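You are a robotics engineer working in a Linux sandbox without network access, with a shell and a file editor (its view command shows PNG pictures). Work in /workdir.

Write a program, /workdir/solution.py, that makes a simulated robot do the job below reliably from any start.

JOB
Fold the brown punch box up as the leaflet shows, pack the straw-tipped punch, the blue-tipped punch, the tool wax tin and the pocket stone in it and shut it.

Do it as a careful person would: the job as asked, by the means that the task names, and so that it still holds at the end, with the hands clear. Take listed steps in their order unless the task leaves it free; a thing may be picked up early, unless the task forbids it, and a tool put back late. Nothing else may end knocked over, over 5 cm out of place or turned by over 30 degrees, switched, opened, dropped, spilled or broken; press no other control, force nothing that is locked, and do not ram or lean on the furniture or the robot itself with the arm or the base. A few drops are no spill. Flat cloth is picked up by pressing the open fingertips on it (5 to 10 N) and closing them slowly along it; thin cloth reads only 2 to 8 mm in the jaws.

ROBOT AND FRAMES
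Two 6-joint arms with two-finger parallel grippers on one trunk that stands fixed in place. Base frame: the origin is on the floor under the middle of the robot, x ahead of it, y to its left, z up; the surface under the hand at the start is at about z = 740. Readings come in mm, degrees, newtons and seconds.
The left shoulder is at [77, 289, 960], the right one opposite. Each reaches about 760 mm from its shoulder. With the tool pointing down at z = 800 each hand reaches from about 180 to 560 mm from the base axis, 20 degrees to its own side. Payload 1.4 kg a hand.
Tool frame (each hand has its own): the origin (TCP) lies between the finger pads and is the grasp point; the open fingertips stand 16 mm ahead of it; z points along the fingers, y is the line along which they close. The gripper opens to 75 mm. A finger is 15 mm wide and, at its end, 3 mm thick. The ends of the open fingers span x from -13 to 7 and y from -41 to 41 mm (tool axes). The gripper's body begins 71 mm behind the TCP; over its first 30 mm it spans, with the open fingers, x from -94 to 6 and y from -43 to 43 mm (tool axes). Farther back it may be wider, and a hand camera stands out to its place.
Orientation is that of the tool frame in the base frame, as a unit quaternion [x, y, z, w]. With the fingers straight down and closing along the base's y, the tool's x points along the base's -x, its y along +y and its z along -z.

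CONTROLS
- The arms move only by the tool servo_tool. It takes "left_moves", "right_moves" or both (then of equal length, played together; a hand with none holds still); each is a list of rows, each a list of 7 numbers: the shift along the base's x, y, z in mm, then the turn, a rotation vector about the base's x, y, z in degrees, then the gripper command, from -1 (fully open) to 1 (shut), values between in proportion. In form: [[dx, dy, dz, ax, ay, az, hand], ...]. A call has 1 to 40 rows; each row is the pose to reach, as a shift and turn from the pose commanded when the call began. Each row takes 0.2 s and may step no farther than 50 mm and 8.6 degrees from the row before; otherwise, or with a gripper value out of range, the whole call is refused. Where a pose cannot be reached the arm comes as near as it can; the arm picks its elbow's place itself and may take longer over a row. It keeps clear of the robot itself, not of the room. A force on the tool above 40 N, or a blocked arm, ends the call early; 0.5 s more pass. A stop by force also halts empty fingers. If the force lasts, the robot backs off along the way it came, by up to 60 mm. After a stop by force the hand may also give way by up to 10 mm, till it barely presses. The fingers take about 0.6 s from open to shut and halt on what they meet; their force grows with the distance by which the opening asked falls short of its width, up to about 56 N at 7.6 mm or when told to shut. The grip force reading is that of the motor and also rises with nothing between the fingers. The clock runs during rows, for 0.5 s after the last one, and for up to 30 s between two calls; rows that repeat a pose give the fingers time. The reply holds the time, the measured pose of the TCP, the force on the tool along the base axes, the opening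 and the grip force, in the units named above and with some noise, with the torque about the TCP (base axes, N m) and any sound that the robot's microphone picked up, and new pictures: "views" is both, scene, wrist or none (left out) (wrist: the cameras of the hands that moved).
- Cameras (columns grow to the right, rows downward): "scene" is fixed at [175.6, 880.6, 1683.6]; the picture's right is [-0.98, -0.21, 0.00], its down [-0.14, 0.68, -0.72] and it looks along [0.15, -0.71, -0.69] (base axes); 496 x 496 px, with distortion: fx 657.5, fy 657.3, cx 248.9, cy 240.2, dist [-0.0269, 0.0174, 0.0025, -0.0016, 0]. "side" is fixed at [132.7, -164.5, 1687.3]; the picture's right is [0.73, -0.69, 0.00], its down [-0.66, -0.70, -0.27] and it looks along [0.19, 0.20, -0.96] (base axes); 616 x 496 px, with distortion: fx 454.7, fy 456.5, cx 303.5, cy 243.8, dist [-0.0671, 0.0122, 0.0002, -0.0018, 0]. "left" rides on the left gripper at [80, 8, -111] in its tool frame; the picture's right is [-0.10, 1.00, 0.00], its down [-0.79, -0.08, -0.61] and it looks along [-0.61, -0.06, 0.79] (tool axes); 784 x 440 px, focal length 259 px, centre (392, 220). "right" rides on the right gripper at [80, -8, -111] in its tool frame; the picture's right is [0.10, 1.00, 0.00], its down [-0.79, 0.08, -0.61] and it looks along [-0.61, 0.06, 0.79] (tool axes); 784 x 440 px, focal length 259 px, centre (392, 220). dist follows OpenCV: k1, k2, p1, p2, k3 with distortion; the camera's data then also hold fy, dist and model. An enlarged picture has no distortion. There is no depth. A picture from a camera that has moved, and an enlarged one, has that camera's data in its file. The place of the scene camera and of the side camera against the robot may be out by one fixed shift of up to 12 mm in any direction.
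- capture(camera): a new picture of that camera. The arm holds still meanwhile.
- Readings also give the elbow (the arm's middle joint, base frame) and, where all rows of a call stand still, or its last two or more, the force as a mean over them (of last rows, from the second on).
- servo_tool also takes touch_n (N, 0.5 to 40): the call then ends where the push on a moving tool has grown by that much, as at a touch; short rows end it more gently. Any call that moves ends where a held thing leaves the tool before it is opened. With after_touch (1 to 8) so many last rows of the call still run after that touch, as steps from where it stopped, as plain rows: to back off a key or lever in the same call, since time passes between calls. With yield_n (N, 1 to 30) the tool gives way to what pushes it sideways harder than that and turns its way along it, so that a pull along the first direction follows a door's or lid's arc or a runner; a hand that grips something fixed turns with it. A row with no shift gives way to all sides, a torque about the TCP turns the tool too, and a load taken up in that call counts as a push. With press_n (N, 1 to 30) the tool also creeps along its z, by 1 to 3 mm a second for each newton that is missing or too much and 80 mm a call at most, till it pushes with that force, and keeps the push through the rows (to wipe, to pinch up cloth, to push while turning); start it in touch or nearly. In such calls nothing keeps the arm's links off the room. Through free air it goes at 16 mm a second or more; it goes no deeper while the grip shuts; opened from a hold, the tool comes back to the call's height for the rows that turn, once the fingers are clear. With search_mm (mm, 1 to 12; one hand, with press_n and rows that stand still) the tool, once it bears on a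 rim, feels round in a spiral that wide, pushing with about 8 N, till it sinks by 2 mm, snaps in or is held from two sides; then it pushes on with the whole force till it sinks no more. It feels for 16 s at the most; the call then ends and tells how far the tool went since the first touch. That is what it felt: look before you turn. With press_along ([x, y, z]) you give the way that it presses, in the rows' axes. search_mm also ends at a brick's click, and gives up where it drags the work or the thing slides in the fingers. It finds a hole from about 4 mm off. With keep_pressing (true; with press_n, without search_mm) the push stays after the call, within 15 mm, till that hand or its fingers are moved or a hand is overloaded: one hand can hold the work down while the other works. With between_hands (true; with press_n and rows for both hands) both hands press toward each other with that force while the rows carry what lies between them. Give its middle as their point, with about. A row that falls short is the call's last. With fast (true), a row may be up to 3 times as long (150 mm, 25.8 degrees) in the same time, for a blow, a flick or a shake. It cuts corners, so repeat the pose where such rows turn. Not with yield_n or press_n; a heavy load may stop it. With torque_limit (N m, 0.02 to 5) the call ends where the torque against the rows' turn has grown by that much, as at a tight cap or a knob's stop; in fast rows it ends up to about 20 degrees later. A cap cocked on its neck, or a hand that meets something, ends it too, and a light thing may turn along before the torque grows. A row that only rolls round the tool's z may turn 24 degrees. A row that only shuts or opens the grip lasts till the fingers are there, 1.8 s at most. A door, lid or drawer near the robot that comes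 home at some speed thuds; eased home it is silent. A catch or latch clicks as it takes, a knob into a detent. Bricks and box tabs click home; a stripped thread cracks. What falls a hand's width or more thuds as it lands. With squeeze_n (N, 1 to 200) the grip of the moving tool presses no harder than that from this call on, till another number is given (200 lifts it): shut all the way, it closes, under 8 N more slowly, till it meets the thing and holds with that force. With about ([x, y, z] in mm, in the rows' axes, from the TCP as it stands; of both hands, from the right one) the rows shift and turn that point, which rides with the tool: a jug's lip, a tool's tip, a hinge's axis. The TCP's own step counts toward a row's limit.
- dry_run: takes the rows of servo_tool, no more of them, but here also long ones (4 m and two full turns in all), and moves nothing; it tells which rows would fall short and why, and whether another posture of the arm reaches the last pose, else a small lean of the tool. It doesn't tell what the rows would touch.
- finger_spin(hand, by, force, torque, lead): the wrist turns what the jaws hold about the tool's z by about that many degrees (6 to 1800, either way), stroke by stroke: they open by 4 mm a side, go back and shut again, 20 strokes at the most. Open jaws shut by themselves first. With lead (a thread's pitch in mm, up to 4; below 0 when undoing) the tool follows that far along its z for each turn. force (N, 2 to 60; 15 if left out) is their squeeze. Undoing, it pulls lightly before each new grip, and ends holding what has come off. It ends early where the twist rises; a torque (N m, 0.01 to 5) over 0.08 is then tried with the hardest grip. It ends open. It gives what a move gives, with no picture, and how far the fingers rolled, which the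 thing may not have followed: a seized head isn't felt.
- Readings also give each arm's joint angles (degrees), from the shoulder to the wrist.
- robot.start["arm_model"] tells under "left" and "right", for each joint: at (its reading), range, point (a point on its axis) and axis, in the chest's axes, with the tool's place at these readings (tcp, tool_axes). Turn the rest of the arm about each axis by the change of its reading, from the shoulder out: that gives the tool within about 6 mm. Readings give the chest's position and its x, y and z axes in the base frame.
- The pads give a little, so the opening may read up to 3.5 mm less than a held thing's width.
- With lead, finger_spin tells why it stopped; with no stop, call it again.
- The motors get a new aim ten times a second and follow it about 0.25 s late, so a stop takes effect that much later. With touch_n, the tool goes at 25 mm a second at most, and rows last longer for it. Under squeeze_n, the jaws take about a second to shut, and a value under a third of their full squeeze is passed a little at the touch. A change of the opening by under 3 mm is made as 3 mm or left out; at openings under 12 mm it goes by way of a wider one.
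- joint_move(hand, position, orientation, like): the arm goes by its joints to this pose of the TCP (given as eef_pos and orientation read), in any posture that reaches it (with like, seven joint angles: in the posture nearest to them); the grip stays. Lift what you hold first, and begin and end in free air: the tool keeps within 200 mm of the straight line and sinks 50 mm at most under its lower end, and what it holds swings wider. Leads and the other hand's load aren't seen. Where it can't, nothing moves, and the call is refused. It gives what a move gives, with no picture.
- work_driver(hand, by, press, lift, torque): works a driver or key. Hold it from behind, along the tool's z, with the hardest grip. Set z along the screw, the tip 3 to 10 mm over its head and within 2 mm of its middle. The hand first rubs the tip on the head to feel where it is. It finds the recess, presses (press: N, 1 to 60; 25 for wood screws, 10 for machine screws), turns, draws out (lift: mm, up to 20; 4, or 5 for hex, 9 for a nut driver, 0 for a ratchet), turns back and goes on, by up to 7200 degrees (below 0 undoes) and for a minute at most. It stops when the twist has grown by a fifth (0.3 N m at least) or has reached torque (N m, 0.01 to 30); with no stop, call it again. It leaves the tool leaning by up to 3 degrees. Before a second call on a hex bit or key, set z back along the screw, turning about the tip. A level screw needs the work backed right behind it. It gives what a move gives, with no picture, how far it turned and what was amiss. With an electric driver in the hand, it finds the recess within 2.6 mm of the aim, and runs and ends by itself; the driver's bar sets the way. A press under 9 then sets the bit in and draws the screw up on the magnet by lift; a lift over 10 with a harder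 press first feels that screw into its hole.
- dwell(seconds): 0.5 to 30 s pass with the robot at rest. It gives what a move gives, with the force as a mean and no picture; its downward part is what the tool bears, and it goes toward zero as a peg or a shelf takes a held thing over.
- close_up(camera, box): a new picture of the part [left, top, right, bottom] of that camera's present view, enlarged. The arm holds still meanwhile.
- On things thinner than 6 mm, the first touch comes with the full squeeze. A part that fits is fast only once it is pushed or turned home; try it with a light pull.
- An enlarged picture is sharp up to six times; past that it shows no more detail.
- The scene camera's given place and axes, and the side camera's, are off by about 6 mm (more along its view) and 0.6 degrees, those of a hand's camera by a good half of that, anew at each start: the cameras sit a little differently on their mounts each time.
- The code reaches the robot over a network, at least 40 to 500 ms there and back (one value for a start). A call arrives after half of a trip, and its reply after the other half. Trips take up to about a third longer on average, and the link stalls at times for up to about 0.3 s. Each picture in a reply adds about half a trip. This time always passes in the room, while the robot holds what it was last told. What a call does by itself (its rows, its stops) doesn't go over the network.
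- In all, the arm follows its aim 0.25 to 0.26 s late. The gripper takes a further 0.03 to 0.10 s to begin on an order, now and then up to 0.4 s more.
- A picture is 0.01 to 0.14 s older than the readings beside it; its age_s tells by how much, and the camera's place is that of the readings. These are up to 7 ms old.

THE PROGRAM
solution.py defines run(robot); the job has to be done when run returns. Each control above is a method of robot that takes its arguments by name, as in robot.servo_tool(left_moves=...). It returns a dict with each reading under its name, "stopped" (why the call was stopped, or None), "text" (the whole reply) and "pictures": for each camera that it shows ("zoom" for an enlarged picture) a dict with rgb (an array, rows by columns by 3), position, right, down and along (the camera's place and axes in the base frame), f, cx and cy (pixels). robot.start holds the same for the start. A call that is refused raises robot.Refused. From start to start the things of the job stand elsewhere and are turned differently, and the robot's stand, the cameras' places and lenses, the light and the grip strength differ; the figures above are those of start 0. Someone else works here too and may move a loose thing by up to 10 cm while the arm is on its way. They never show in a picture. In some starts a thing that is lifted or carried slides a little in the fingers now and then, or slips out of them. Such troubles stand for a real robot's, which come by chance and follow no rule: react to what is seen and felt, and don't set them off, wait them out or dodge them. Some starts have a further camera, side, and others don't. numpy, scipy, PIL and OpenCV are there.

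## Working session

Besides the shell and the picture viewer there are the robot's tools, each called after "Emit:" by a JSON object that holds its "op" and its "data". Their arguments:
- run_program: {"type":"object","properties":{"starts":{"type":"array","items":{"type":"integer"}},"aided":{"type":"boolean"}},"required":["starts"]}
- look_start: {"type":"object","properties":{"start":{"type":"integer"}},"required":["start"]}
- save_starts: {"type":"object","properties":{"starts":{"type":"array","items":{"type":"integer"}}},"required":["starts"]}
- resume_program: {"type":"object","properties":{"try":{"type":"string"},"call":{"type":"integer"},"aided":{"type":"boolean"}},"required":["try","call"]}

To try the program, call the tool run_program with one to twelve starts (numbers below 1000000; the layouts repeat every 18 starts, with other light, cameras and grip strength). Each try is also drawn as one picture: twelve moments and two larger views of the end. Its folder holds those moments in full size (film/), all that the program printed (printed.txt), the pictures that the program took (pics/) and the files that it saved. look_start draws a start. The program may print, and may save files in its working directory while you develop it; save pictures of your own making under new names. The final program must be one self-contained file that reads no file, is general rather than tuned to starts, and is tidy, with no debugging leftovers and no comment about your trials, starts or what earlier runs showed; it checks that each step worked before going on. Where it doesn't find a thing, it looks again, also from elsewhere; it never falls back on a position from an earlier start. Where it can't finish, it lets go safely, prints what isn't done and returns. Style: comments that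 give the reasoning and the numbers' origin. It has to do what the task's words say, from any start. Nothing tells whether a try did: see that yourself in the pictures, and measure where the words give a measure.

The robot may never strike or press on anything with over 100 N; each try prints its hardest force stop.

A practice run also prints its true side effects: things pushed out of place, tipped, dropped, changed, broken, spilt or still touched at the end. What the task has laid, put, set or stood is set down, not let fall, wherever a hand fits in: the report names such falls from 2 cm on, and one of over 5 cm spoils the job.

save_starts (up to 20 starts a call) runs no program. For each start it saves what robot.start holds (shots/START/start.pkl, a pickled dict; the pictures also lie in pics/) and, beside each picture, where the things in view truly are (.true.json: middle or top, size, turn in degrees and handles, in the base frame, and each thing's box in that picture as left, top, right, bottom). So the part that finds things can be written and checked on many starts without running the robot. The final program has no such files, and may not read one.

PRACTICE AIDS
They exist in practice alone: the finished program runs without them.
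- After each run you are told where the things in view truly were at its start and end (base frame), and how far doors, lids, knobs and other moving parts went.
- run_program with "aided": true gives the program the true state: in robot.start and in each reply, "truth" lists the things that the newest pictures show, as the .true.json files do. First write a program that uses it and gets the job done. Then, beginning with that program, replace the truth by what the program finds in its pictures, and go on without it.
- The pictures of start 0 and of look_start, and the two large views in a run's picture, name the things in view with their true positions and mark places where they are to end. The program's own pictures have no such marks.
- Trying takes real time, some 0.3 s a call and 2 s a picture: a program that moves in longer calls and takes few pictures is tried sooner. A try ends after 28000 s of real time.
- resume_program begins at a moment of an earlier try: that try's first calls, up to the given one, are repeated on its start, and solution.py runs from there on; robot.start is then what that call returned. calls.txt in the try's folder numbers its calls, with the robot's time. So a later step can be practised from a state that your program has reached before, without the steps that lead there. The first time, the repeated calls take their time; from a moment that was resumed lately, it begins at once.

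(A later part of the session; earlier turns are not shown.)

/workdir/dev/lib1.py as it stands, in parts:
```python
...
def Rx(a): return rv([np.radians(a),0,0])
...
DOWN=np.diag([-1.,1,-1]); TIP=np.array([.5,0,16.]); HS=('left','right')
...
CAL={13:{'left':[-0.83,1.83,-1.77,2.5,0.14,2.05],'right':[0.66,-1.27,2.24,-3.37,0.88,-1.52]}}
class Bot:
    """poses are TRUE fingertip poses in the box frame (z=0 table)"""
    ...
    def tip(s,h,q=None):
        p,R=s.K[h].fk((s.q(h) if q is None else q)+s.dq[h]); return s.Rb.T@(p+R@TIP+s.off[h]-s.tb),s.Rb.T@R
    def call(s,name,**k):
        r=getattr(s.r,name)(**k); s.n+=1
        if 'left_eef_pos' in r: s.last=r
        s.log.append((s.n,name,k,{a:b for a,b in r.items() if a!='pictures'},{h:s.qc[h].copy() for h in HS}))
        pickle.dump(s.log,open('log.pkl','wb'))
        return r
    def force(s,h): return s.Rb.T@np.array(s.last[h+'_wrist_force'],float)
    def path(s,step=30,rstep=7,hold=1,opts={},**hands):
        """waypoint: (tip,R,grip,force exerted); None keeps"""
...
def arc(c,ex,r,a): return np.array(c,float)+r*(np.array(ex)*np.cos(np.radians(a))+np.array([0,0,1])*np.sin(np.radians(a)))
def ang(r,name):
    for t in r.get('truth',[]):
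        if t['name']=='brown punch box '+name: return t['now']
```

```bash
cd /workdir; cat dev/flat.py dev/util.py dev/mont.py dev/summ.py; python3 dev/summ.py | head -80
```

```text
import sys; sys.path.insert(0,'/workdir/dev')
from util import *
from kin import *
from scipy.ndimage import map_coordinates
HALF=[(-157,0),(-157,24.7),(-160,26.4),(-160,57.7),(-157,59.4),(-157,70.4),(-116,73.5),(-108.5,73.5),(-108.5,77.6),(-69,77.6),(-64,76.4),(-60.5,76.4),(-60.5,79.4),(-117.8,79.4),(-117.8,109),(-98,119.2),(-60.5,119.2),(-60.5,120.9),(61.3,120.9),(61.3,119.2),(94.5,119.2),(113.6,109.3),(113.6,79.4),(61.5,79.4),(61.5,76.3),(109.6,76.3),(109.6,72.3),(116,72.3),(117.5,79),(122.5,86.5),(131,94),(143,101.5),(156.5,108.4),(207,108.4),(220.5,72.3),(227.5,72.3),(227.5,67),(264,55.5),(264,0)]
OUT=np.array(HALF+[(u,-v) for u,v in HALF[-2:0:-1]],float)   # clockwise
SLOT=[np.array([(-58.7,a),(-54,a),(-54,b),(-58.7,b)]) for a,b in((23.5,60.2),(-60.2,-23.5))] # ccw
def samples(step=3):
    P=[];N=[];K=[]
    for poly in [OUT]+SLOT:
        for a,b in zip(poly,np.roll(poly,-1,0)):
            L=np.linalg.norm(b-a)
            if L<6: continue
            t=(b-a)/L; n=np.array([-t[1],t[0]]); m=int(L/step)
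            for s in (np.arange(m)+.5)/m*(L-3)+1.5:
                p=a+t*s; P.append(p);N.append(n)
                K.append(1 if (poly is not OUT or (76<abs(p[1])<79.6 and abs(n[1])>.9)) else 0)
    return np.c_[P,np.zeros(len(P))],np.c_[N,np.zeros(len(P))],np.array(K)
SP,SN,SK=samples()
def chan(p):
    L=np.log(cv2.GaussianBlur(p['rgb'].astype(np.float32),(0,0),.7)+6)
    return L[...,0]-L[...,1],L[...,0]-L[...,2],L.mean(2)
def moved(p,x,pivot):
    R=rv(x[3:6]); q=dict(p)
    for k in('right','down','along'): q[k]=R@p[k]
    q['position']=pivot+R@(p['position']-pivot)+x[:3]; return q
def samp(im,uv): return map_coordinates(im,[uv[...,1]-.5,uv[...,0]-.5],order=1,mode='nearest')
def fitcam(p,Rb,tb,pivot,x0=None,dbg=None):
    rg,rb,lum=chan(p); H,W=rg.shape
    P=SP@Rb.T+tb; N=SN@Rb.T
    x=np.zeros(6) if x0 is None else x0.copy()
    wm=np.median(rb[:H//3,W//3:2*W//3]); warm=(cv2.GaussianBlur(rb,(0,0),1.)>wm-.25)
    warm=cv2.morphologyEx(warm.astype(np.uint8),cv2.MORPH_CLOSE,np.ones((5,5))); warm=cv2.erode(warm,np.ones((3,3))).astype(float)
    for it,rad in enumerate([25,25,18,12,8,5,4,3,3,2,2]):
        q=moved(p,x,pivot); uv=proj(q,P); t=proj(q,P+np.cross([0,0,1],N))-uv; t/=np.linalg.norm(t,axis=1)[:,None]
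        n=np.c_[-t[:,1],t[:,0]]; n*=np.sign(((proj(q,P+N)-uv)*n).sum(1))[:,None]
        ok=((P-q['position'])@q['along']>30)&(uv[:,0]>4)&(uv[:,0]<W-4)&(uv[:,1]>4)&(uv[:,1]<H-4)
        band=((proj(q,P-[0,0,3])-uv)*n).sum(1)
        w=max(2,rad//3); ds=.5; o=np.arange(-rad-w,rad+w+.01,ds)
        def prof(im): return sum(samp(im,uv[:,None]+o[None,:,None]*n[:,None]+k*t[:,None]) for k in(-1,0,1))/3
        m=int(w/ds)
        def step(a,m2):
            c=np.c_[np.zeros(len(a)),np.cumsum(a,1)]; i=np.arange(m,len(o)-m)
            return ((c[:,i]-c[:,i-m2])-(c[:,i+1+m2]-c[:,i+1]))/m2
        sr=step(prof(rg),m); wp=prof(warm); oo=o[m:-m]
        c=np.c_[np.zeros(len(wp)),np.cumsum(wp,1)]; i=np.arange(m,len(o)-m); good=(c[:,i+m+1]-c[:,i-m])>2*m+.5
        if rad>4: S=sr*good/.05; ok&=SK==0; off=np.maximum(band,0)*.7
        else:
            dark=(band>1.2); S=np.where(dark[:,None],step(prof(lum),2)/.25,sr/.05)*good; ok&=dark|((SK==0)&(band<0)); off=0*band
        j=S.argmax(1); s=S.max(1); ok&=(s>.4)&(j>0)&(j<S.shape[1]-1); j=np.clip(j,1,S.shape[1]-2); I=np.arange(len(j))
        a,b_,c_=S[I,j-1],S[I,j],S[I,j+1]; d=oo[j]+ds*np.clip(.5*(a-c_)/np.minimum(a-2*b_+c_,-1e-9),-.5,.5)-off
        J=np.stack([((proj(moved(p,x+e,pivot),P)-uv)*n).sum(1)/e.sum() for e in np.diag([.1]*3+[.001]*3)],1)
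        dx=np.zeros(6); pr=np.diag(1/np.array([10,10,10,.07,.07,.07])**2)*(max(rad,3)/3)**2*(10 if rad>4 else 1)
        for k in range(8):
            r=d-J@dx; wt=ok/(1+(r/(rad*(.6 if k<3 else .2)))**2)**2
            dx=np.linalg.solve(J.T@(J*wt[:,None])+pr,J.T@(wt*d)-pr@x)
        x+=dx
    r=d-J@dx; inl=ok&(abs(r)<1)
    if dbg is not None:
        im=cv2.resize(p['rgb'],None,fx=2,fy=2,interpolation=cv2.INTER_CUBIC)
        for u,i_ in zip(proj(moved(p,x,pivot),P),inl):
            if abs(u).max()<5000: cv2.circle(im,(int(u[0]*2),int(u[1]*2)),1,(0,255,0) if i_ else (255,0,0),-1)
        dbg.append(Image.fromarray(im))
    return x,inl.sum(),ok.sum(),r[inl].std(),np.linalg.inv(J.T@(J*wt[:,None])+pr)
def boxpose(truth):
    T={t['name'].replace('brown punch box','').strip():t for t in truth}
    M={'':(0,0),'left side':(0,99.15),'right side':(0,-99.15),'left front ear':(-89.2,99),'right front ear':(-89.2,-99),'left back ear':(86.15,99),'right back ear':(86.15,-99),'front wall':(-86.7,0),'wall top':(-112.8,0),'inner wall':(-138.1,0),'back wall':(86.8,0),'lid':(168.4,0),'lid flap':(245.3,0),'left lid wing':(171.2,88.6),'right lid wing':(171.2,-88.6)}
    ks=[k for k in M if k in T]; A=np.array([M[k] for k in ks]); B=np.array([T[k]['centre'][:2] for k in ks])
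    a=A-A.mean(0);b=B-B.mean(0); yaw=np.arctan2((a[:,0]*b[:,1]-a[:,1]*b[:,0]).sum(),(a*b).sum()) if len(ks)>3 else np.radians(T['']['yaw']+90)
    R=rv([0,0,yaw]); return R,np.r_[B.mean(0)-R[:2,:2]@A.mean(0),743.]
import json,numpy as np,cv2
from PIL import Image
def load(path):
    p=json.load(open(path.replace('.png','.json')))
    for k in ('position','right','down','along','dist'):
        if k in p: p[k]=np.array(p[k],float)
    p['rgb']=np.array(Image.open(path).convert('RGB')); return p
def proj(p,P):
    d=np.asarray(P,float)-p['position']; z=d@p['along']
    x=(d@p['right'])/z; y=(d@p['down'])/z
    if 'dist' in p:
        k1,k2,p1,p2,k3=p['dist']; r2=x*x+y*y; g=1+k1*r2+k2*r2*r2+k3*r2**3
        x,y=x*g+2*p1*x*y+p2*(r2+2*x*x), y*g+p1*(r2+2*y*y)+2*p2*x*y
    return np.stack([p['cx']+p['f']*x,p['cy']+p.get('fy',p['f'])*y],-1)
def rect(p,O,ex,ey,xr,yr,s):
    X,Y=np.meshgrid(np.arange(xr[0],xr[1],1/s),np.arange(yr[1],yr[0],-1/s))
    P=np.asarray(O)+X[...,None]*np.asarray(ex)+Y[...,None]*np.asarray(ey)
    uv=(proj(p,P)-0.5).astype(np.float32)
    return cv2.remap(p['rgb'],uv[...,0],uv[...,1],cv2.INTER_LINEAR)
def grid(im,xr,yr,s,step=10,lab=20):
    o=im.copy()
    for x in range(int(np.ceil(xr[0]/step))*step,int(xr[1]),step):
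        cv2.line(o,(int((x-xr[0])*s),0),(int((x-xr[0])*s),o.shape[0]),(0,255,255),1)
    for y in range(int(np.ceil(yr[0]/step))*step,int(yr[1]),step):
        cv2.line(o,(0,int((yr[1]-y)*s)),(o.shape[1],int((yr[1]-y)*s)),(0,255,255),1)
    o=cv2.addWeighted(o,.2,im,.8,0)
    for x in range(int(np.ceil(xr[0]/lab))*lab,int(xr[1]),lab): cv2.putText(o,str(x),(int((x-xr[0])*s)+1,12),0,.4,(255,255,0))
    for y in range(int(np.ceil(yr[0]/lab))*lab,int(yr[1]),lab): cv2.putText(o,str(y),(1,int((yr[1]-y)*s)-1),0,.4,(255,255,0))
    return o
import sys
from PIL import Image, ImageDraw
def mont(files,out,cols,w=None,labels=None):
    ims=[Image.open(f).convert('RGB') if isinstance(f,str) else f for f in files]
    if w: ims=[i.resize((w,int(i.height*w/i.width)),Image.LANCZOS) for i in ims]
    W=max(i.width for i in ims);H=max(i.height for i in ims)
    M=Image.new('RGB',(W*cols,H*((len(ims)+cols-1)//cols)))
    for k,i in enumerate(ims):
        M.paste(i,((k%cols)*W,(k//cols)*H))
        l=labels[k] if labels else (files[k].split('/')[-1] if isinstance(files[k],str) else str(k))
        ImageDraw.Draw(M).text(((k%cols)*W+3,(k//cols)*H+3),l,fill=(255,255,0))
    M.save(out)
if __name__=='__main__':
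    mont(sys.argv[4:],sys.argv[1],int(sys.argv[2]),int(sys.argv[3]) or None)
import json,glob,pickle
for s in range(18):
    T={}
    for f in glob.glob(f'shots/{s}/pics/*.true.json'):
        for t in json.load(open(f))['things']: T[t['name']]=t
    d=pickle.load(open(f'shots/{s}/start.pkl','rb'))
    print('==',s,list(d['pictures']),d['left_eef_pos'],d['right_eef_pos'],d['chest position'],d['chest axes'][0], 'scene',d['pictures']['scene']['position'], d['pictures']['scene']['rgb'].shape,d['pictures']['left']['rgb'].shape,d['pictures']['left']['f'])
    for n,t in T.items():
        if 'moves' in t: 
            if s==0 or 'lid' in n or 'flap' in n or 'wing' in n: print('     ',n,t['centre'],t['pivot'],t['axis'],t.get('handles'),t['shut_open'])
        else: print('   ',n,t.get('centre',t.get('top')),t['size'],t['yaw'])
== 0 ['scene', 'right', 'left', 'side'] [318.9, 97.8, 952.1] [349.4, -185.9, 951.3] [0.0, -0.2, 959.8] [1.0, -0.0002, 0.0] scene [ 175.6  880.6 1683.6] (496, 496, 3) (440, 784, 3) 258.9
    brown punch box [345.0, -6.0, 741.0] [153.0, 128.0, 3.0] -91.0
    straw-tipped punch [439.0, 257.0, 749.0] [116.0, 19.0, 19.0] 12.0
    brown punch box inside [347.0, -6.0, 743.0] [126.0, 91.0] -91.0
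    blue-tipped punch [305.0, 187.0, 748.0] [95.0, 17.0, 17.0] -26.0
    tool wax tin [515.0, -205.0, 749.0] [45.0, 45.0, 18.0] 27.0
    pocket stone [293.0, -249.0, 748.0] [60.0, 22.0, 16.0] -133.0
      brown punch box left side [347.0, 93.0, 741.0] [346.0, 70.0, 741.0] [1.0, -0.01, 0.0] None [90.0, 0.0]
      brown punch box left front ear [257.0, 94.0, 741.0] [286.0, 94.0, 741.0] [0.01, 1.0, 0.0] [[235.0, 85.0, 741.0]] [90.0, 0.0]
      brown punch box right side [344.0, -105.0, 741.0] [345.0, -83.0, 741.0] [-1.0, 0.01, 0.0] None [90.0, 0.0]
      brown punch box left back ear [433.0, 92.0, 741.0] [407.0, 93.0, 741.0] [-0.01, -1.0, 0.0] [[452.0, 82.0, 741.0]] [90.0, 0.0]
      brown punch box right back ear [430.0, -106.0, 741.0] [405.0, -107.0, 741.0] [-0.01, -1.0, 0.0] [[450.0, -102.0, 741.0]] [90.0, 0.0]
      brown punch box front wall [259.0, -5.0, 741.0] [281.0, -5.0, 741.0] [0.01, 1.0, 0.0] None [90.0, 0.0]
      brown punch box right front ear [255.0, -104.0, 741.0] [284.0, -105.0, 741.0] [0.01, 1.0, 0.0] [[233.0, -99.0, 741.0]] [90.0, 0.0]
      brown punch box wall top [233.0, -5.0, 741.0] [236.0, -5.0, 741.0] [0.01, 1.0, 0.0] None [90.0, 0.0]
      brown punch box inner wall [207.0, -4.0, 741.0] [230.0, -5.0, 741.0] [0.01, 1.0, 0.0] [[193.0, -4.0, 741.0]] [90.0, 0.0]
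      brown punch box back wall [432.0, -7.0, 741.0] [410.0, -7.0, 741.0] [-0.01, -1.0, 0.0] None [90.0, 0.0]
== 1 ['scene', 'right', 'left', 'side'] [327.4, 75.6, 952.2] [294.2, -159.4, 1006.4] [0.1, 0.1, 960.0] [1.0, -0.0002, 0.0] scene [ 193.  -577.5 1560.9] (496, 496, 3) (440, 784, 3) 258.9
    brown punch box [443.0, -48.0, 741.0] [153.0, 128.0, 3.0] 121.0
    straw-tipped punch [244.0, 222.0, 749.0] [116.0, 19.0, 19.0] -102.0
    brown punch box inside [441.0, -49.0, 743.0] [126.0, 91.0] 121.0
    blue-tipped punch [465.0, 229.0, 748.0] [95.0, 17.0, 17.0] -28.0
    tool wax tin [358.0, -374.0, 749.0] [45.0, 45.0, 18.0] 83.0
    pocket stone [450.0, -241.0, 748.0] [60.0, 22.0, 16.0] -89.0
      brown punch box lid [298.0, -134.0, 741.0] [349.0, -104.0, 741.0] [-0.51, 0.86, 0.0] None [90.0, 0.0]
      brown punch box right lid wing [250.0, -60.0, 741.0] [261.0, -73.0, 741.0] [0.86, 0.51, 0.0] [[235.0, -54.0, 741.0]] [90.0, 0.0]
      brown punch box lid flap [232.0, -174.0, 741.0] [247.0, -165.0, 741.0] [-0.51, 0.86, 0.0] [[222.0, -179.0, 741.0]] [90.0, 0.0]
      brown punch box left lid wing [341.0, -212.0, 741.0] [335.0, -196.0, 741.0] [-0.86, -0.51, 0.0] [[338.0, -228.0, 741.0]] [90.0, 0.0]
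== 2 ['scene', 'right', 'left', 'side'] [287.7, 422.6, 976.2] [324.4, -225.8, 951.5] [-0.2, -0.1, 959.9] [1.0, -0.0002, 0.0] scene [ 338.9  551.9 1605.9] (496, 496, 3) (440, 784, 3) 258.9
    brown punch box [408.0, -72.0, 741.0] [153.0, 128.0, 3.0] -94.0
    straw-tipped punch [448.0, 144.0, 749.0] [116.0, 19.0, 19.0] -144.0
    brown punch box inside [409.0, -72.0, 743.0] [126.0, 91.0] -94.0
    blue-tipped punch [622.0, 100.0, 748.0] [95.0, 17.0, 17.0] 5.0
    tool wax tin [414.0, -290.0, 749.0] [45.0, 45.0, 18.0] -63.0
    pocket stone [538.0, -364.0, 748.0] [60.0, 22.0, 16.0] 60.0
    folded blue t-shirt [540.0, 508.0, 769.0] [286.0, 372.0, 20.0] -89.0
      brown punch box right lid wing [572.0, -172.0, 741.0] [571.0, -155.0, 741.0] [-1.0, 0.07, 0.0] [[582.0, -185.0, 741.0]] [90.0, 0.0]
== 3 ['scene', 'right', 'left', 'side'] [358.4, 166.5, 951.5] [313.7, -113.3, 951.4] [-0.1, -0.0, 960.0] [1.0, -0.0002, 0.0] scene [ 758.7 -257.2 1592.7] (496, 496, 3) (440, 784, 3) 258.9
    brown punch box [367.0, 12.0, 741.0] [153.0, 128.0, 3.0] -94.0
    straw-tipped punch [419.0, 197.0, 749.0] [116.0, 19.0, 19.0] -135.0
    brown punch box inside [368.0, 11.0, 743.0] [126.0, 91.0] -94.0
    blue-tipped punch [286.0, 191.0, 748.0] [95.0, 17.0, 17.0] 124.0
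    tool wax tin [283.0, -168.0, 749.0] [45.0, 45.0, 18.0] 2.0
    pocket stone [380.0, -162.0, 748.0] [60.0, 22.0, 16.0] -86.0
== 4 ['scene', 'right', 'left', 'side'] [255.8, 93.3, 1019.5] [349.6, -182.9, 951.2] [-0.1, -0.0, 959.7] [1.0, -0.0002, 0.0] scene [  65.9 -983.9 1569.2] (496, 496, 3) (440, 784, 3) 258.9
    brown punch box [325.0, -29.0, 741.0] [153.0, 128.0, 3.0] -80.0
    straw-tipped punch [389.0, 232.0, 749.0] [116.0, 19.0, 19.0] 106.0
    brown punch box inside [327.0, -28.0, 743.0] [126.0, 91.0] -80.0
    blue-tipped punch [245.0, 157.0, 748.0] [95.0, 17.0, 17.0] -164.0
    tool wax tin [327.0, -215.0, 749.0] [45.0, 45.0, 18.0] -27.0
    pocket stone [427.0, -262.0, 748.0] [60.0, 22.0, 16.0] -49.0
      brown punch box right lid wing [509.0, -87.0, 741.0] [503.0, -71.0, 741.0] [-0.99, -0.17, 0.0] [[521.0, -97.0, 741.0]] [90.0, 0.0]
== 5 ['scene', 'right', 'left', 'side'] [298.6, 398.8, 950.0] [249.6, -596.6, 953.9] [-0.1, 0.0, 959.8] [1.0, -0.0002, 0.0] scene [ 239.5  403.4 1725.9] (496, 496, 3) (440, 784, 3) 258.9
    brown punch box [508.0, -148.0, 741.0] [153.0, 128.0, 3.0] 55.0
    straw-tipped punch [411.0, 84.0, 749.0] [116.0, 19.0, 19.0] 12.0
    brown punch box inside [506.0, -147.0, 743.0] [126.0, 91.0] 55.0
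    blue-tipped punch [547.0, 95.0, 748.0] [95.0, 17.0, 17.0] -145.0
    tool wax tin [525.0, -419.0, 749.0] [45.0, 45.0, 18.0] 170.0
    pocket stone [440.0, -368.0, 748.0] [60.0, 22.0, 16.0] 64.0
    folded blue t-shirt [536.0, 448.0, 749.0] [286.0, 372.0, 20.0] -91.0
      brown punch box right lid wing [418.0, 22.0, 741.0] [411.0, 7.0, 741.0] [0.82, -0.57, 0.0] [[417.0, 38.0, 741.0]] [90.0, 0.0]
== 6 ['scene', 'right', 'left', 'side'] [357.4, 169.5, 951.9] [308.1, -130.6, 951.9] [0.0, 0.1, 959.9] [1.0, -0.0002, 0.0] scene [ 183.   552.9 1571.1] (496, 496, 3) (440, 784, 3) 258.9
    brown punch box [346.0, 38.0, 741.0] [153.0, 128.0, 3.0] -110.0
    straw-tipped punch [456.0, 266.0, 749.0] [116.0, 19.0, 19.0] -3.0
    brown punch box inside [348.0, 37.0, 743.0] [126.0, 91.0] -110.0
    blue-tipped punch [220.0, 195.0, 748.0] [95.0, 17.0, 17.0] 55.0
    tool wax tin [482.0, -200.0, 749.0] [45.0, 45.0, 18.0] -138.0
    pocket stone [383.0, -141.0, 748.0] [60.0, 22.0, 16.0] 155.0
      brown punch box right lid wing [477.0, -103.0, 741.0] [481.0, -87.0, 741.0] [-0.94, 0.34, 0.0] [[483.0, -118.0, 741.0]] [90.0, 0.0]
== 7 ['scene', 'right', 'left', 'side'] [301.5, 143.1, 974.8] [351.5, -494.8, 950.9] [0.0, -0.0, 960.0] [1.0, 0.0, 0.0] scene [ 298.6 -613.6 1594.1] (496, 496, 3) (440, 784, 3) 258.9
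    brown punch box [479.0, 54.0, 741.0] [153.0, 128.0, 3.0] -52.0
    straw-tipped punch [531.0, 363.0, 749.0] [116.0, 19.0, 19.0] -4.0
    brown punch box inside [480.0, 55.0, 743.0] [126.0, 91.0] -52.0
    blue-tipped punch [424.0, 263.0, 748.0] [95.0, 17.0, 17.0] 74.0
    tool wax tin [476.0, -187.0, 749.0] [45.0, 45.0, 18.0] 72.0
    pocket stone [674.0, -196.0, 748.0] [60.0, 22.0, 16.0] -16.0
      brown punch box left lid wing [559.0, 229.0, 741.0] [567.0, 214.0, 741.0] [0.79, 0.62, 0.0] [[559.0, 245.0, 741.0]] [90.0, 0.0]
== 8 ['scene', 'right', 'left', 'side'] [367.7, 241.6, 952.5] [291.5, -420.6, 995.8] [0.1, 0.1, 959.9] [1.0, -0.0002, 0.0] scene [ 728.8 -610.3 1498.4] (496, 496, 3) (440, 784, 3) 258.9
    brown punch box [432.0, 108.0, 741.0] [153.0, 128.0, 3.0] 109.0
    straw-tipped punch [285.0, 329.0, 749.0] [116.0, 19.0, 19.0] 34.0
```

View /workdir/start0/pics/000_scene.png

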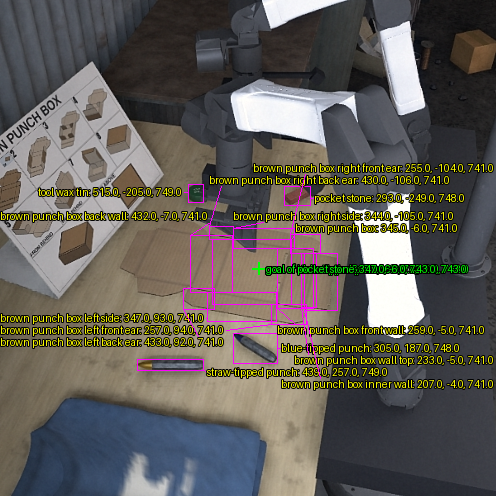

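```bash
cd /workdir; ls runs/011_start13 runs/011_start13/*/ pics runs/002_start14/pics runs/003_start2/pics; cat runs/011_start13/printed.txt | tail -30
```

```text
pics:

runs/002_start14/pics:
000_left.json
000_left.png
000_right.json
000_right.png
000_scene.json
000_scene.png
000_side.json
000_side.png
001_zoom.json
001_zoom.png
002_zoom.json
002_zoom.png
003_zoom.json
003_zoom.png
004_zoom.json
004_zoom.png
005_zoom.json
005_zoom.png
006_zoom.json
006_zoom.png
007_zoom.json
007_zoom.png
008_zoom.json
008_zoom.png
009_zoom.json
009_zoom.png
010_zoom.json
010_zoom.png
011_zoom.json
011_zoom.png
012_zoom.json
012_zoom.png
013_zoom.json
013_zoom.png

runs/003_start2/pics:
000_left.json
000_left.png
000_right.json
000_right.png
000_scene.json
000_scene.png
000_side.json
000_side.png
002_zoom.json
002_zoom.png
003_zoom.json
003_zoom.png
004_zoom.json
004_zoom.png
005_zoom.json
005_zoom.png
006_zoom.json
006_zoom.png
007_zoom.json
007_zoom.png
008_zoom.json
008_zoom.png
009_zoom.json
009_zoom.png
010_zoom.json
010_zoom.png
011_zoom.json
011_zoom.png
015_zoom.json
015_zoom.png
016_zoom.json
016_zoom.png
017_right.json
017_right.png
019_zoom.json
019_zoom.png
020_right.json
020_right.png
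024_zoom.json
024_zoom.png
025_zoom.json
025_zoom.png
026_right.json
026_right.png
028_zoom.json
028_zoom.png
029_right.json
029_right.png
033_zoom.json
033_zoom.png
034_zoom.json
034_zoom.png
035_right.json
035_right.png
037_zoom.json
037_zoom.png
038_right.json
038_right.png
042_zoom.json
042_zoom.png
043_zoom.json
043_zoom.png
044_right.json
044_right.png
046_zoom.json
046_zoom.png
047_right.json
047_right.png

runs/011_start13:
calls.txt
film
film.png
log.pkl
pics
printed.txt
solution.py

runs/011_start13/film/:
00_0s.png
01_0s.png
02_5s.png
03_5s.png
04_13s.png
05_13s.png
06_18s.png
07_18s.png
08_29s.png
09_29s.png
10_29s.png
11_29s.png

runs/011_start13/pics/:
000_left.json
000_left.png
000_right.json
000_right.png
000_scene.json
000_scene.png
000_side.json
000_side.png
008_right.json
008_right.png
010_right.json
010_right.png
012_right.json
012_right.png
015_right.json
015_right.png
018_right.json
018_right.png
6 15 [  -0.8 -120.4    5.5] [-0.2 -7.4 -2.3] a= 7.6
8 25 [  -0.6 -120.     9.8] [-0.1 -6.9 -2.2] a= 9.8
10 35 [  -0.7 -119.7   14.1] [ 0.3 -7.3 -2.3] a= 10.6
12 rel [   1.4 -127.1   32.4] [ 1.1  0.8 -0.2] a= -0.0
14 rel 10 [   1.2 -127.5   32.4] [ 2.1  0.7 -1. ] a= -0.0
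```

```bash
cd /workdir; python3 dev/mont.py dev/m1.png 5 400 runs/002_start14/pics/0{01,02,03,04,05,06,07,08,09,10,11,12,13}_zoom.png; python3 dev/mont.py dev/m2.png 4 480 runs/011_start13/film/*.png
```

```text
(no output)
```

View /workdir/dev/m1.png

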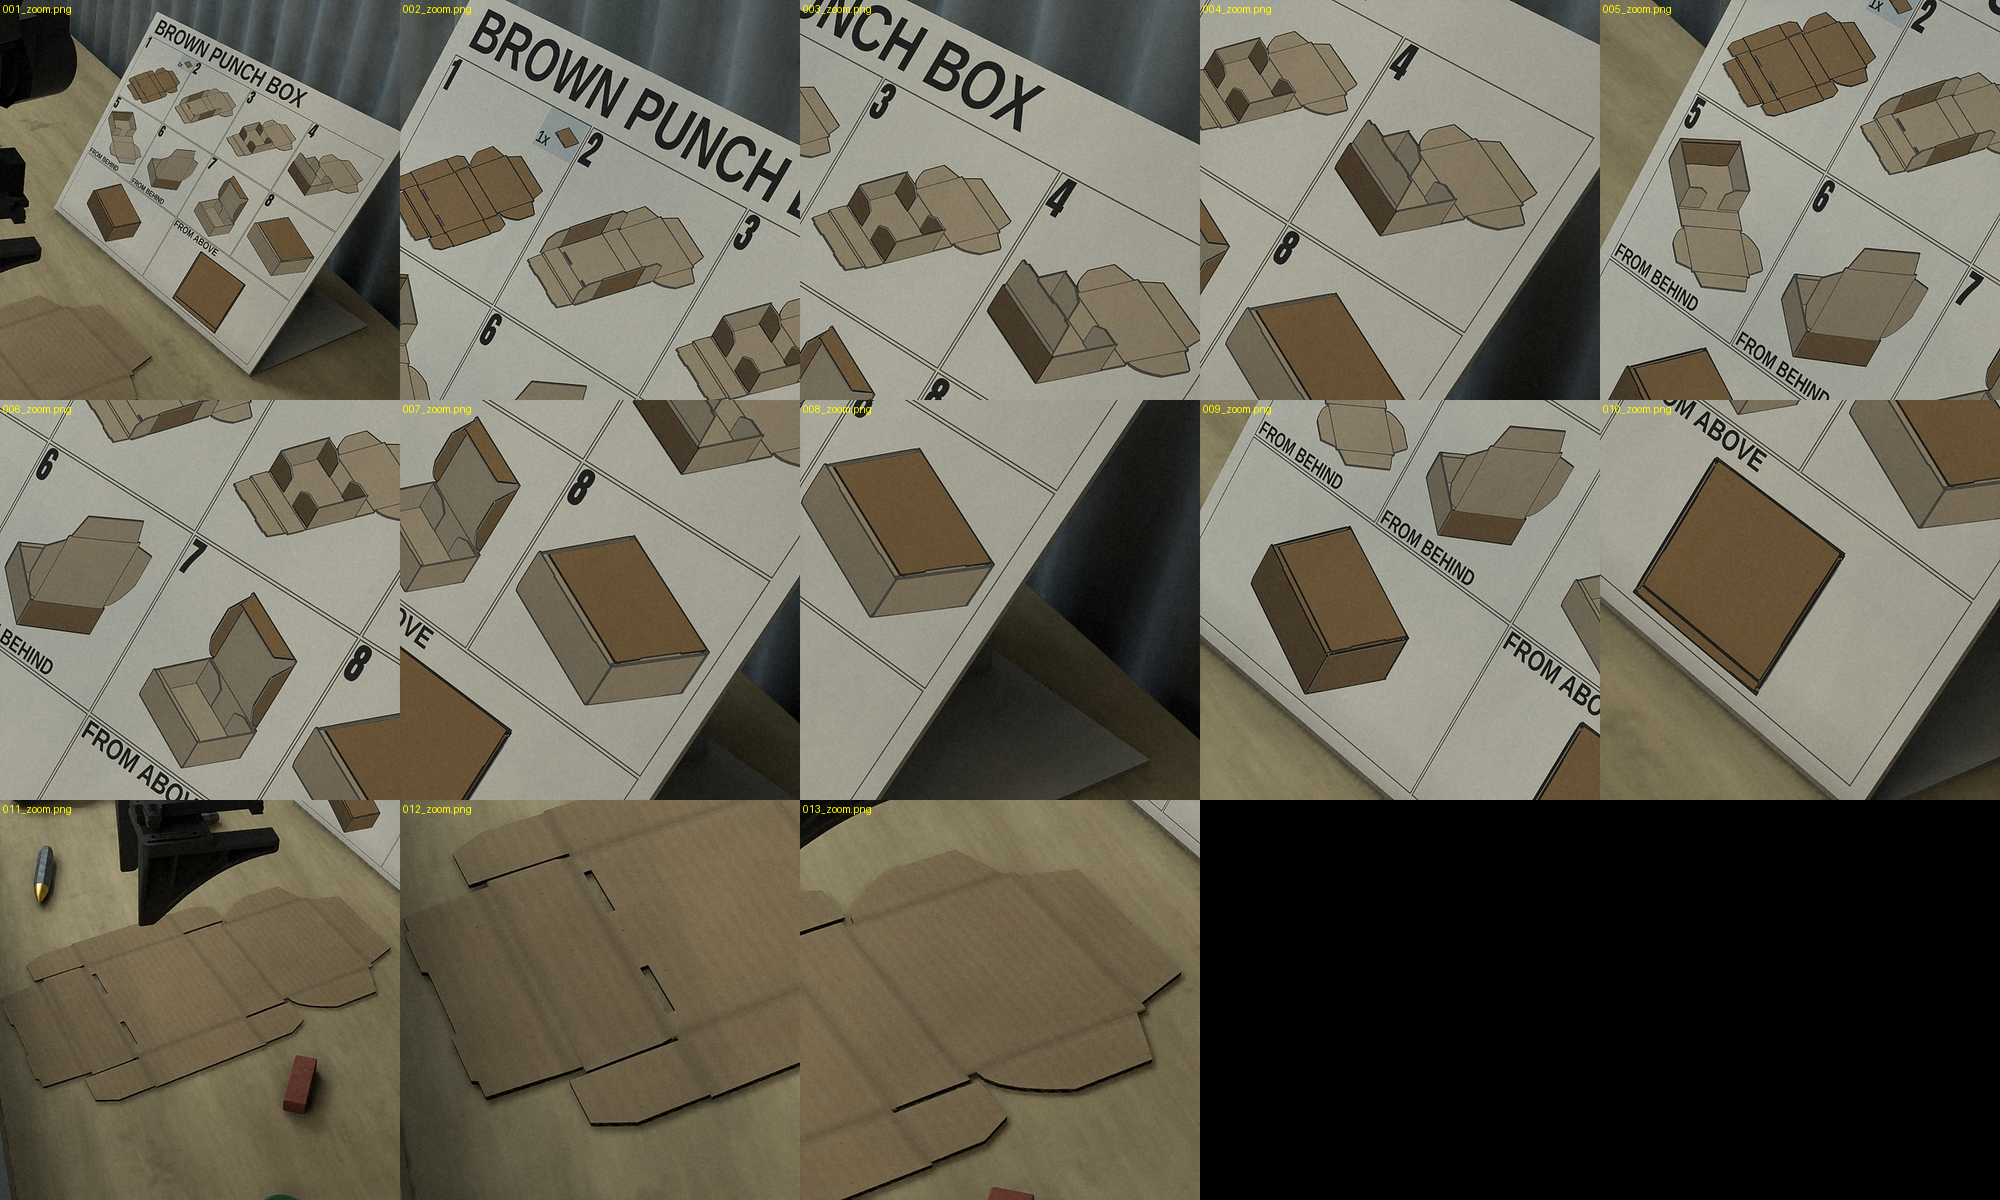

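```bash
cd /workdir; cat > solution.py <<'E'
import sys; sys.path.insert(0,'/workdir/dev')
from lib1 import *
def run(robot):
    b=Bot(robot,CAL[13]); b.off['left'][2]=4.5
    RL=Rx(-30)@DOWN; Z=[0,0,0]
    b.path(left=[([0,30,100],RL,1),([0,30,15],),([0,30,2],),(None,None,None,[0,0,-18])])
    b.path(right=[([0,-140,100],DOWN,1)])
    def look(t):
        r=b.call('capture',camera='right');a=ang(r,'right side'); print(b.n,t,b.tip('right')[0],b.force('right'),'a=',a, [ (b.Rb.T@(x['centre']-b.tb),x['tilt']) for x in r['truth'] if x['name']=='brown punch box']); return a
    o=np.array([0,-3.,0]); N=9
    b.path(right=[(o+[0,-130,30],DOWN,1,Z)],hold=3)
    b.path(right=[(o+[0,-127,1],),(o+[0,-127,0],None,None,[0,0,-1.5]),(o+[0,-121,0],),(None,None,None,[0,N,-1.5])],step=8)
    b.path(right=[(o+[0,-121,2],None,None,[0,N,1]),(o+[0,-121,8],None,None,[0,N,2])],step=2); look(8)
    b.path(right=[(o+[0,-119,12],None,None,[0,N,2])],step=2); look(12)
    b.path(right=[(o+[0,-115,16],None,None,[0,N,2])],step=2); look(16)
    b.path(right=[(o+[0,-108,22],None,None,[0,N-3,2])],step=2); look(22)
    b.path(right=[(o+[0,-100,28],None,None,[0,4,1])],step=2); look(28)
    b.path(right=[(o+[0,-130,28],None,None,Z)],step=8); a=look('rel')
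    b.call('dwell',seconds=10); a=look('rel 10')
    if a<10: return
    RR=Rx(40)@DOWN
    b.path(right=[([0,-135,15],RR),([0,-130,2],),([0,-108,2],)],step=8); look('under')
    def Q(a,L=33): return (arc([0,-76.5,1.5],[0,-1,0],L,a)+arc([0,0,0],[0,-1,0],4,a-90),Rx(np.interp(a,[40,90,150],[40,35,10]))@DOWN)
    lo=10
    for top in (70,90,110,130,150,170):
        b.path(right=[Q(a) for a in np.arange(lo,top+1,10)],step=8); look(top)
        lo=max(top-80,10)
        b.path(right=[Q(a) for a in np.arange(top,lo-1,-10)],step=8); look('rel')
    b.call('dwell',seconds=20); a=look('rel 20')
E
```

```text
(no output)
```

Emit:
{"op": "run_program", "data": {"starts": [13], "aided": true}}

```text
start 13: the program ran to its end; ended at 32 s after 18 calls; force stops 0; side effects: punch box is still touched; picture: runs/012_start13/film.png
truly, at the start (base frame, mm): brown punch box middle [360.0, -50.0, 741.0], turned -93.0 degrees; straw-tipped punch middle [471.0, 128.0, 749.0], turned -31.0 degrees; brown punch box inside top [361.0, -50.0, 743.0], turned -93.0 degrees; blue-tipped punch middle [395.0, 243.0, 748.0], turned -146.0 degrees; tool wax tin middle [406.0, -231.0, 749.0], turned -53.0 degrees; pocket stone middle [499.0, -212.0, 748.0], turned -100.0 degrees; brown punch box right side middle [354.0, -149.0, 741.0], turned to -0.0 degrees (shut 90.0, open 0.0); brown punch box left front ear middle [276.0, 54.0, 741.0], turned to -0.0 degrees (shut 90.0, open 0.0); brown punch box left side middle [365.0, 49.0, 741.0], turned to -0.0 degrees (shut 90.0, open 0.0); brown punch box right back ear middle [440.0, -154.0, 741.0], turned to 0.0 degrees (shut 90.0, open 0.0); brown punch box right front ear middle [265.0, -144.0, 741.0], turned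 to -0.0 degrees (shut 90.0, open 0.0); brown punch box left back ear middle [451.0, 44.0, 741.0], turned to 0.0 degrees (shut 90.0, open 0.0); brown punch box front wall middle [273.0, -45.0, 741.0], turned to -0.0 degrees (shut 90.0, open 0.0); brown punch box back wall middle [446.0, -55.0, 741.0], turned to -0.0 degrees (shut 90.0, open 0.0); brown punch box wall top middle [247.0, -44.0, 741.0], turned to -0.0 degrees (shut 90.0, open 0.0); brown punch box inner wall middle [222.0, -42.0, 741.0], turned to -0.0 degrees (shut 90.0, open 0.0)
truly, at the end (base frame, mm): brown punch box middle [360.0, -49.0, 741.0], turned -93.0 degrees; straw-tipped punch middle [471.0, 128.0, 749.0], turned -31.0 degrees; brown punch box inside top [361.0, -49.0, 743.0], turned -93.0 degrees; blue-tipped punch middle [395.0, 243.0, 748.0], turned -146.0 degrees; tool wax tin middle [406.0, -231.0, 749.0], turned -53.0 degrees; pocket stone middle [499.0, -212.0, 748.0], turned -100.0 degrees; brown punch box right side middle [354.0, -148.0, 742.0], turned to 1.4 degrees (shut 90.0, open 0.0); brown punch box left side middle [365.0, 50.0, 741.0], turned to 0.1 degrees (shut 90.0, open 0.0); brown punch box back wall middle [446.0, -54.0, 741.0], turned to 0.1 degrees (shut 90.0, open 0.0); brown punch box front wall middle [273.0, -45.0, 742.0], turned to 0.0 degrees (shut 90.0, open 0.0); brown punch box right back ear middle [440.0, -153.0, 742.0], turned to 0.0 degrees (shut 90.0, open 0.0); brown punch box right front ear middle [265.0, -143.0, 742.0], turned to -0.0 degrees (shut 90.0, open 0.0); brown punch box left back ear middle [451.0, 45.0, 742.0], turned to 0.1 degrees (shut 90.0, open 0.0); brown punch box left front ear middle [276.0, 54.0, 742.0], turned to -0.0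 degrees (shut 90.0, open 0.0); brown punch box wall top middle [247.0, -43.0, 742.0], turned to -0.0 degrees (shut 90.0, open 0.0); brown punch box inner wall middle [222.0, -42.0, 742.0], turned to -0.0 degrees (shut 90.0, open 0.0)
truly, parts that move: brown punch box right side turns from 90 (shut) to 0 (open) degrees: -0 at the start, -0 to 16.7 on the way, 1.4 at the end; brown punch box left front ear turns from 90 (shut) to 0 (open) degrees: -0 at the start, -0 to -0 on the way, -0 at the end; brown punch box left side turns from 90 (shut) to 0 (open) degrees: -0 at the start, -0 to 0.1 on the way, 0.1 at the end; brown punch box right back ear turns from 90 (shut) to 0 (open) degrees: 0 at the start, 0 to 0 on the way, 0 at the end; brown punch box right front ear turns from 90 (shut) to 0 (open) degrees: -0 at the start, -0 to -0 on the way, -0 at the end; brown punch box left back ear turns from 90 (shut) to 0 (open) degrees: 0 at the start, 0 to 0.1 on the way, 0.1 at the end; brown punch box front wall turns from 90 (shut) to 0 (open) degrees: -0 at the start, -0 to -0 on the way, 0 at the end; brown punch box back wall turns from 90 (shut) to 0 (open) degrees: -0 at the start, -0 to 0.1 on the way, 0.1 at the end
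6 8 [  -0.7 -120.     5.1] [-0.6 -8.2 -2.1] a= 7.1 [(array([0.4, 0.1, 1. ]), 0)]
8 12 [  -0.5 -119.3    7.7] [-0.1 -7.8 -2.7] a= 10.8 [(array([0.4, 0.1, 1. ]), 0)]
10 16 [  -0.6 -117.9   12.5] [-0.6 -8.4 -2.9] a= 16.7 [(array([0.4, 1.1, 1. ]), 0)]
12 22 [  6.6 -80.3  28.2] [ 1.2  0.5 -0.3] a= 1.4 [(array([0.4, 1.1, 1. ]), 0)]
14 28 [  4.6 -80.8  31.7] [-2.9 -0.9 -0.1] a= 1.4 [(array([0.4, 1.1, 1. ]), 0)]
16 rel [  -0.2 -132.2   26.5] [0.4 1.4 0.6] a= 1.4 [(array([0.4, 1.1, 1. ]), 0)]
18 rel 10 [  -0.3 -132.5   26.6] [ 0.4  0.4 -0.4] a= 1.4 [(array([0.4, 1.1, 1. ]), 0)]
```

```bash
cd /workdir; cat > solution.py <<'E'
import sys; sys.path.insert(0,'/workdir/dev')
from lib1 import *
def run(robot):
    b=Bot(robot,CAL[13]); b.off['left'][2]=4.5
    RL=Rx(-30)@DOWN; Z=[0,0,0]
    b.path(left=[([0,10,100],RL,1),([0,10,15],),([0,10,2],),(None,None,None,[0,0,-20])])
    b.path(right=[([0,-140,100],DOWN,1)])
    def look(t):
        r=b.call('capture',camera='right');a=ang(r,'right side'); p=b.tip('right')[0]-[0,-79.5,0]; F=-b.force('right'); th=np.radians(a)
        print(b.n,t,b.tip('right')[0],'a=',a,'tip rad,tan %.1f %.1f'%(-p[1]*np.cos(th)+p[2]*np.sin(th),p[1]*np.sin(th)+p[2]*np.cos(th)),'F rad,tan %.1f %.1f'%(-F[1]*np.cos(th)+F[2]*np.sin(th),F[1]*np.sin(th)+F[2]*np.cos(th))); return a
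    o=np.array([0,-3.,0]); N=11
    b.path(right=[(o+[0,-130,30],DOWN,1,Z)],hold=3)
    b.path(right=[(o+[0,-127,1],),(o+[0,-127,0],None,None,[0,0,-1.5]),(o+[0,-121,0],),(None,None,None,[0,N,-1.5])],step=8)
    def P(a,N=N,M=2.5,L=42): 
        r=arc([0,0,0],[0,-1,0],1,a); t=arc([0,0,0],[0,-1,0],1,a+90)
        return (o+[0,-76.5,0]+r*L,None,None,-r*N+t*M)
    b.path(right=[P(0,N,0),P(5,N,1.5),P(10)],step=2); look(10)
    for a in (15,20,25,30,35,40,45):
        b.path(right=[P(a)],step=2); look(a)
    b.path(right=[P(45,0,0,60)]); a=look('rel')
    b.call('dwell',seconds=10); a=look('rel 10')
    if a<10: return
    RR=Rx(40)@DOWN
    b.path(right=[([0,-140,25],RR),([0,-135,2],),([0,-108,2],)],step=8); look('under')
    def Q(a,L=33): return (arc([0,-76.5,1.5],[0,-1,0],L,a)+arc([0,0,0],[0,-1,0],4,a-90),Rx(np.interp(a,[40,90,150],[40,35,25]))@DOWN)
    lo=10
    for top in (70,90,110,130,150,170):
        b.path(right=[Q(a) for a in np.arange(lo,top+1,10)],step=8); look(top)
        lo=max(top-80,10)
        b.path(right=[Q(a) for a in np.arange(top,lo-1,-10)],step=8); look('rel')
    b.call('dwell',seconds=20); a=look('rel 20')
E
```

```text
(no output)
```

Emit:
{"op": "run_program", "data": {"starts": [13], "aided": true}}

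```text
start 13: the program ran to its end; ended at 36 s after 24 calls; force stops 0; side effects: punch box is still touched; picture: runs/013_start13/film.png
truly, at the start (base frame, mm): brown punch box middle [360.0, -50.0, 741.0], turned -93.0 degrees; straw-tipped punch middle [471.0, 128.0, 749.0], turned -31.0 degrees; brown punch box inside top [361.0, -50.0, 743.0], turned -93.0 degrees; blue-tipped punch middle [395.0, 243.0, 748.0], turned -146.0 degrees; tool wax tin middle [406.0, -231.0, 749.0], turned -53.0 degrees; pocket stone middle [499.0, -212.0, 748.0], turned -100.0 degrees; brown punch box right side middle [354.0, -149.0, 741.0], turned to -0.0 degrees (shut 90.0, open 0.0); brown punch box left front ear middle [276.0, 54.0, 741.0], turned to -0.0 degrees (shut 90.0, open 0.0); brown punch box left side middle [365.0, 49.0, 741.0], turned to -0.0 degrees (shut 90.0, open 0.0); brown punch box right back ear middle [440.0, -154.0, 741.0], turned to 0.0 degrees (shut 90.0, open 0.0); brown punch box right front ear middle [265.0, -144.0, 741.0], turned to -0.0 degrees (shut 90.0, open 0.0); brown punch box left back ear middle [451.0, 44.0, 741.0], turned to 0.0 degrees (shut 90.0, open 0.0); brown punch box front wall middle [273.0, -45.0, 741.0], turned to -0.0 degrees (shut 90.0, open 0.0); brown punch box back wall middle [446.0, -55.0, 741.0], turned to -0.0 degrees (shut 90.0, open 0.0); brown punch box wall top middle [247.0, -44.0, 741.0], turned to -0.0 degrees (shut 90.0, open 0.0); brown punch box inner wall middle [222.0, -42.0, 741.0], turned to -0.0 degrees (shut 90.0, open 0.0)
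truly, at the end (base frame, mm): brown punch box middle [360.0, -48.0, 741.0], turned -93.0 degrees; straw-tipped punch middle [471.0, 128.0, 749.0], turned -31.0 degrees; brown punch box inside top [361.0, -48.0, 743.0], turned -93.0 degrees; blue-tipped punch middle [395.0, 243.0, 748.0], turned -146.0 degrees; tool wax tin middle [406.0, -231.0, 749.0], turned -53.0 degrees; pocket stone middle [499.0, -212.0, 748.0], turned -100.0 degrees; brown punch box right side middle [354.0, -147.0, 743.0], turned to 3.6 degrees (shut 90.0, open 0.0); brown punch box left side middle [365.0, 51.0, 741.0], turned to 0.1 degrees (shut 90.0, open 0.0); brown punch box back wall middle [446.0, -53.0, 741.0], turned to 0.1 degrees (shut 90.0, open 0.0); brown punch box front wall middle [273.0, -43.0, 741.0], turned to 0.0 degrees (shut 90.0, open 0.0); brown punch box right front ear middle [265.0, -142.0, 743.0], turned to -0.0 degrees (shut 90.0, open 0.0); brown punch box right back ear middle [440.0, -152.0, 743.0], turned to 0.1 degrees (shut 90.0, open 0.0); brown punch box left back ear middle [451.0, 46.0, 742.0], turned to 0.1 degrees (shut 90.0, open 0.0); brown punch box wall top middle [247.0, -42.0, 742.0], turned to -0.0 degrees (shut 90.0, open 0.0); brown punch box left front ear middle [276.0, 56.0, 742.0], turned to -0.0 degrees (shut 90.0, open 0.0); brown punch box inner wall middle [222.0, -40.0, 742.0], turned to -0.0 degrees (shut 90.0, open 0.0)
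truly, parts that move: brown punch box right side turns from 90 (shut) to 0 (open) degrees: -0 at the start, -0 to 19 on the way, 3.6 at the end; brown punch box left front ear turns from 90 (shut) to 0 (open) degrees: -0 at the start, -0 to -0 on the way, -0 at the end; brown punch box left side turns from 90 (shut) to 0 (open) degrees: -0 at the start, -0 to 0.1 on the way, 0.1 at the end; brown punch box right back ear turns from 90 (shut) to 0 (open) degrees: 0 at the start, 0 to 0.1 on the way, 0.1 at the end; brown punch box right front ear turns from 90 (shut) to 0 (open) degrees: -0 at the start, -0 to -0 on the way, -0 at the end; brown punch box left back ear turns from 90 (shut) to 0 (open) degrees: 0 at the start, 0 to 0.1 on the way, 0.1 at the end; brown punch box front wall turns from 90 (shut) to 0 (open) degrees: -0 at the start, -0 to -0 on the way, 0 at the end; brown punch box back wall turns from 90 (shut) to 0 (open) degrees: -0 at the start, -0 to 0.1 on the way, 0.1 at the end
6 10 [  -0.3 -119.2    3.7] a= 5.0 tip rad,tan 39.9 0.3 F rad,tan -10.0 2.4
8 15 [  -0.3 -118.5    5.1] a= 6.9 tip rad,tan 39.3 0.4 F rad,tan -10.3 2.7
10 20 [  -0.3 -117.8    7.4] a= 9.8 tip rad,tan 39.0 0.8 F rad,tan -9.1 2.8
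12 25 [   0.  -117.6    8.7] a= 11.4 tip rad,tan 39.0 1.0 F rad,tan -10.5 3.0
14 30 [  -0.2 -117.2   10. ] a= 13.2 tip rad,tan 39.0 1.2 F rad,tan -10.1 4.5
16 35 [  -0.1 -116.4   12. ] a= 15.9 tip rad,tan 38.8 1.5 F rad,tan -9.2 4.7
18 40 [  -0.  -115.9   13.2] a= 17.8 tip rad,tan 38.7 1.4 F rad,tan -10.7 1.9
20 45 [  -0.1 -115.8   14.6] a= 19.0 tip rad,tan 39.1 2.0 F rad,tan -9.2 5.2
22 rel [  -1.3 -121.1   40.9] a= 3.6 tip rad,tan 44.1 38.2 F rad,tan -2.0 0.3
24 rel 10 [  -0.4 -120.3   41. ] a= 3.6 tip rad,tan 43.3 38.4 F rad,tan -0.0 0.4
```

```bash
cd /workdir; python3 - <<'E'
s=open('solution.py').read()
a=s.index("    b.path(right=[P(0,N,0)"); e=s.index("    b.call('dwell',seconds=10)")
s=s[:a]+"""    b.path(right=[P(0,N,0),P(5,N,2),P(10,N,4)],step=2); a=look(10)
    for i in range(8):
        b.path(right=[P(a+8,10,4.5)],step=2); a2=look(a+8)
        if a2<a-3 or a2>45: break
        a=a2
    b.path(right=[P(a,0,0,60)]); a=look('rel')
"""+s[e:]
open('solution.py','w').write(s)
E
```

```text
(no output)
```

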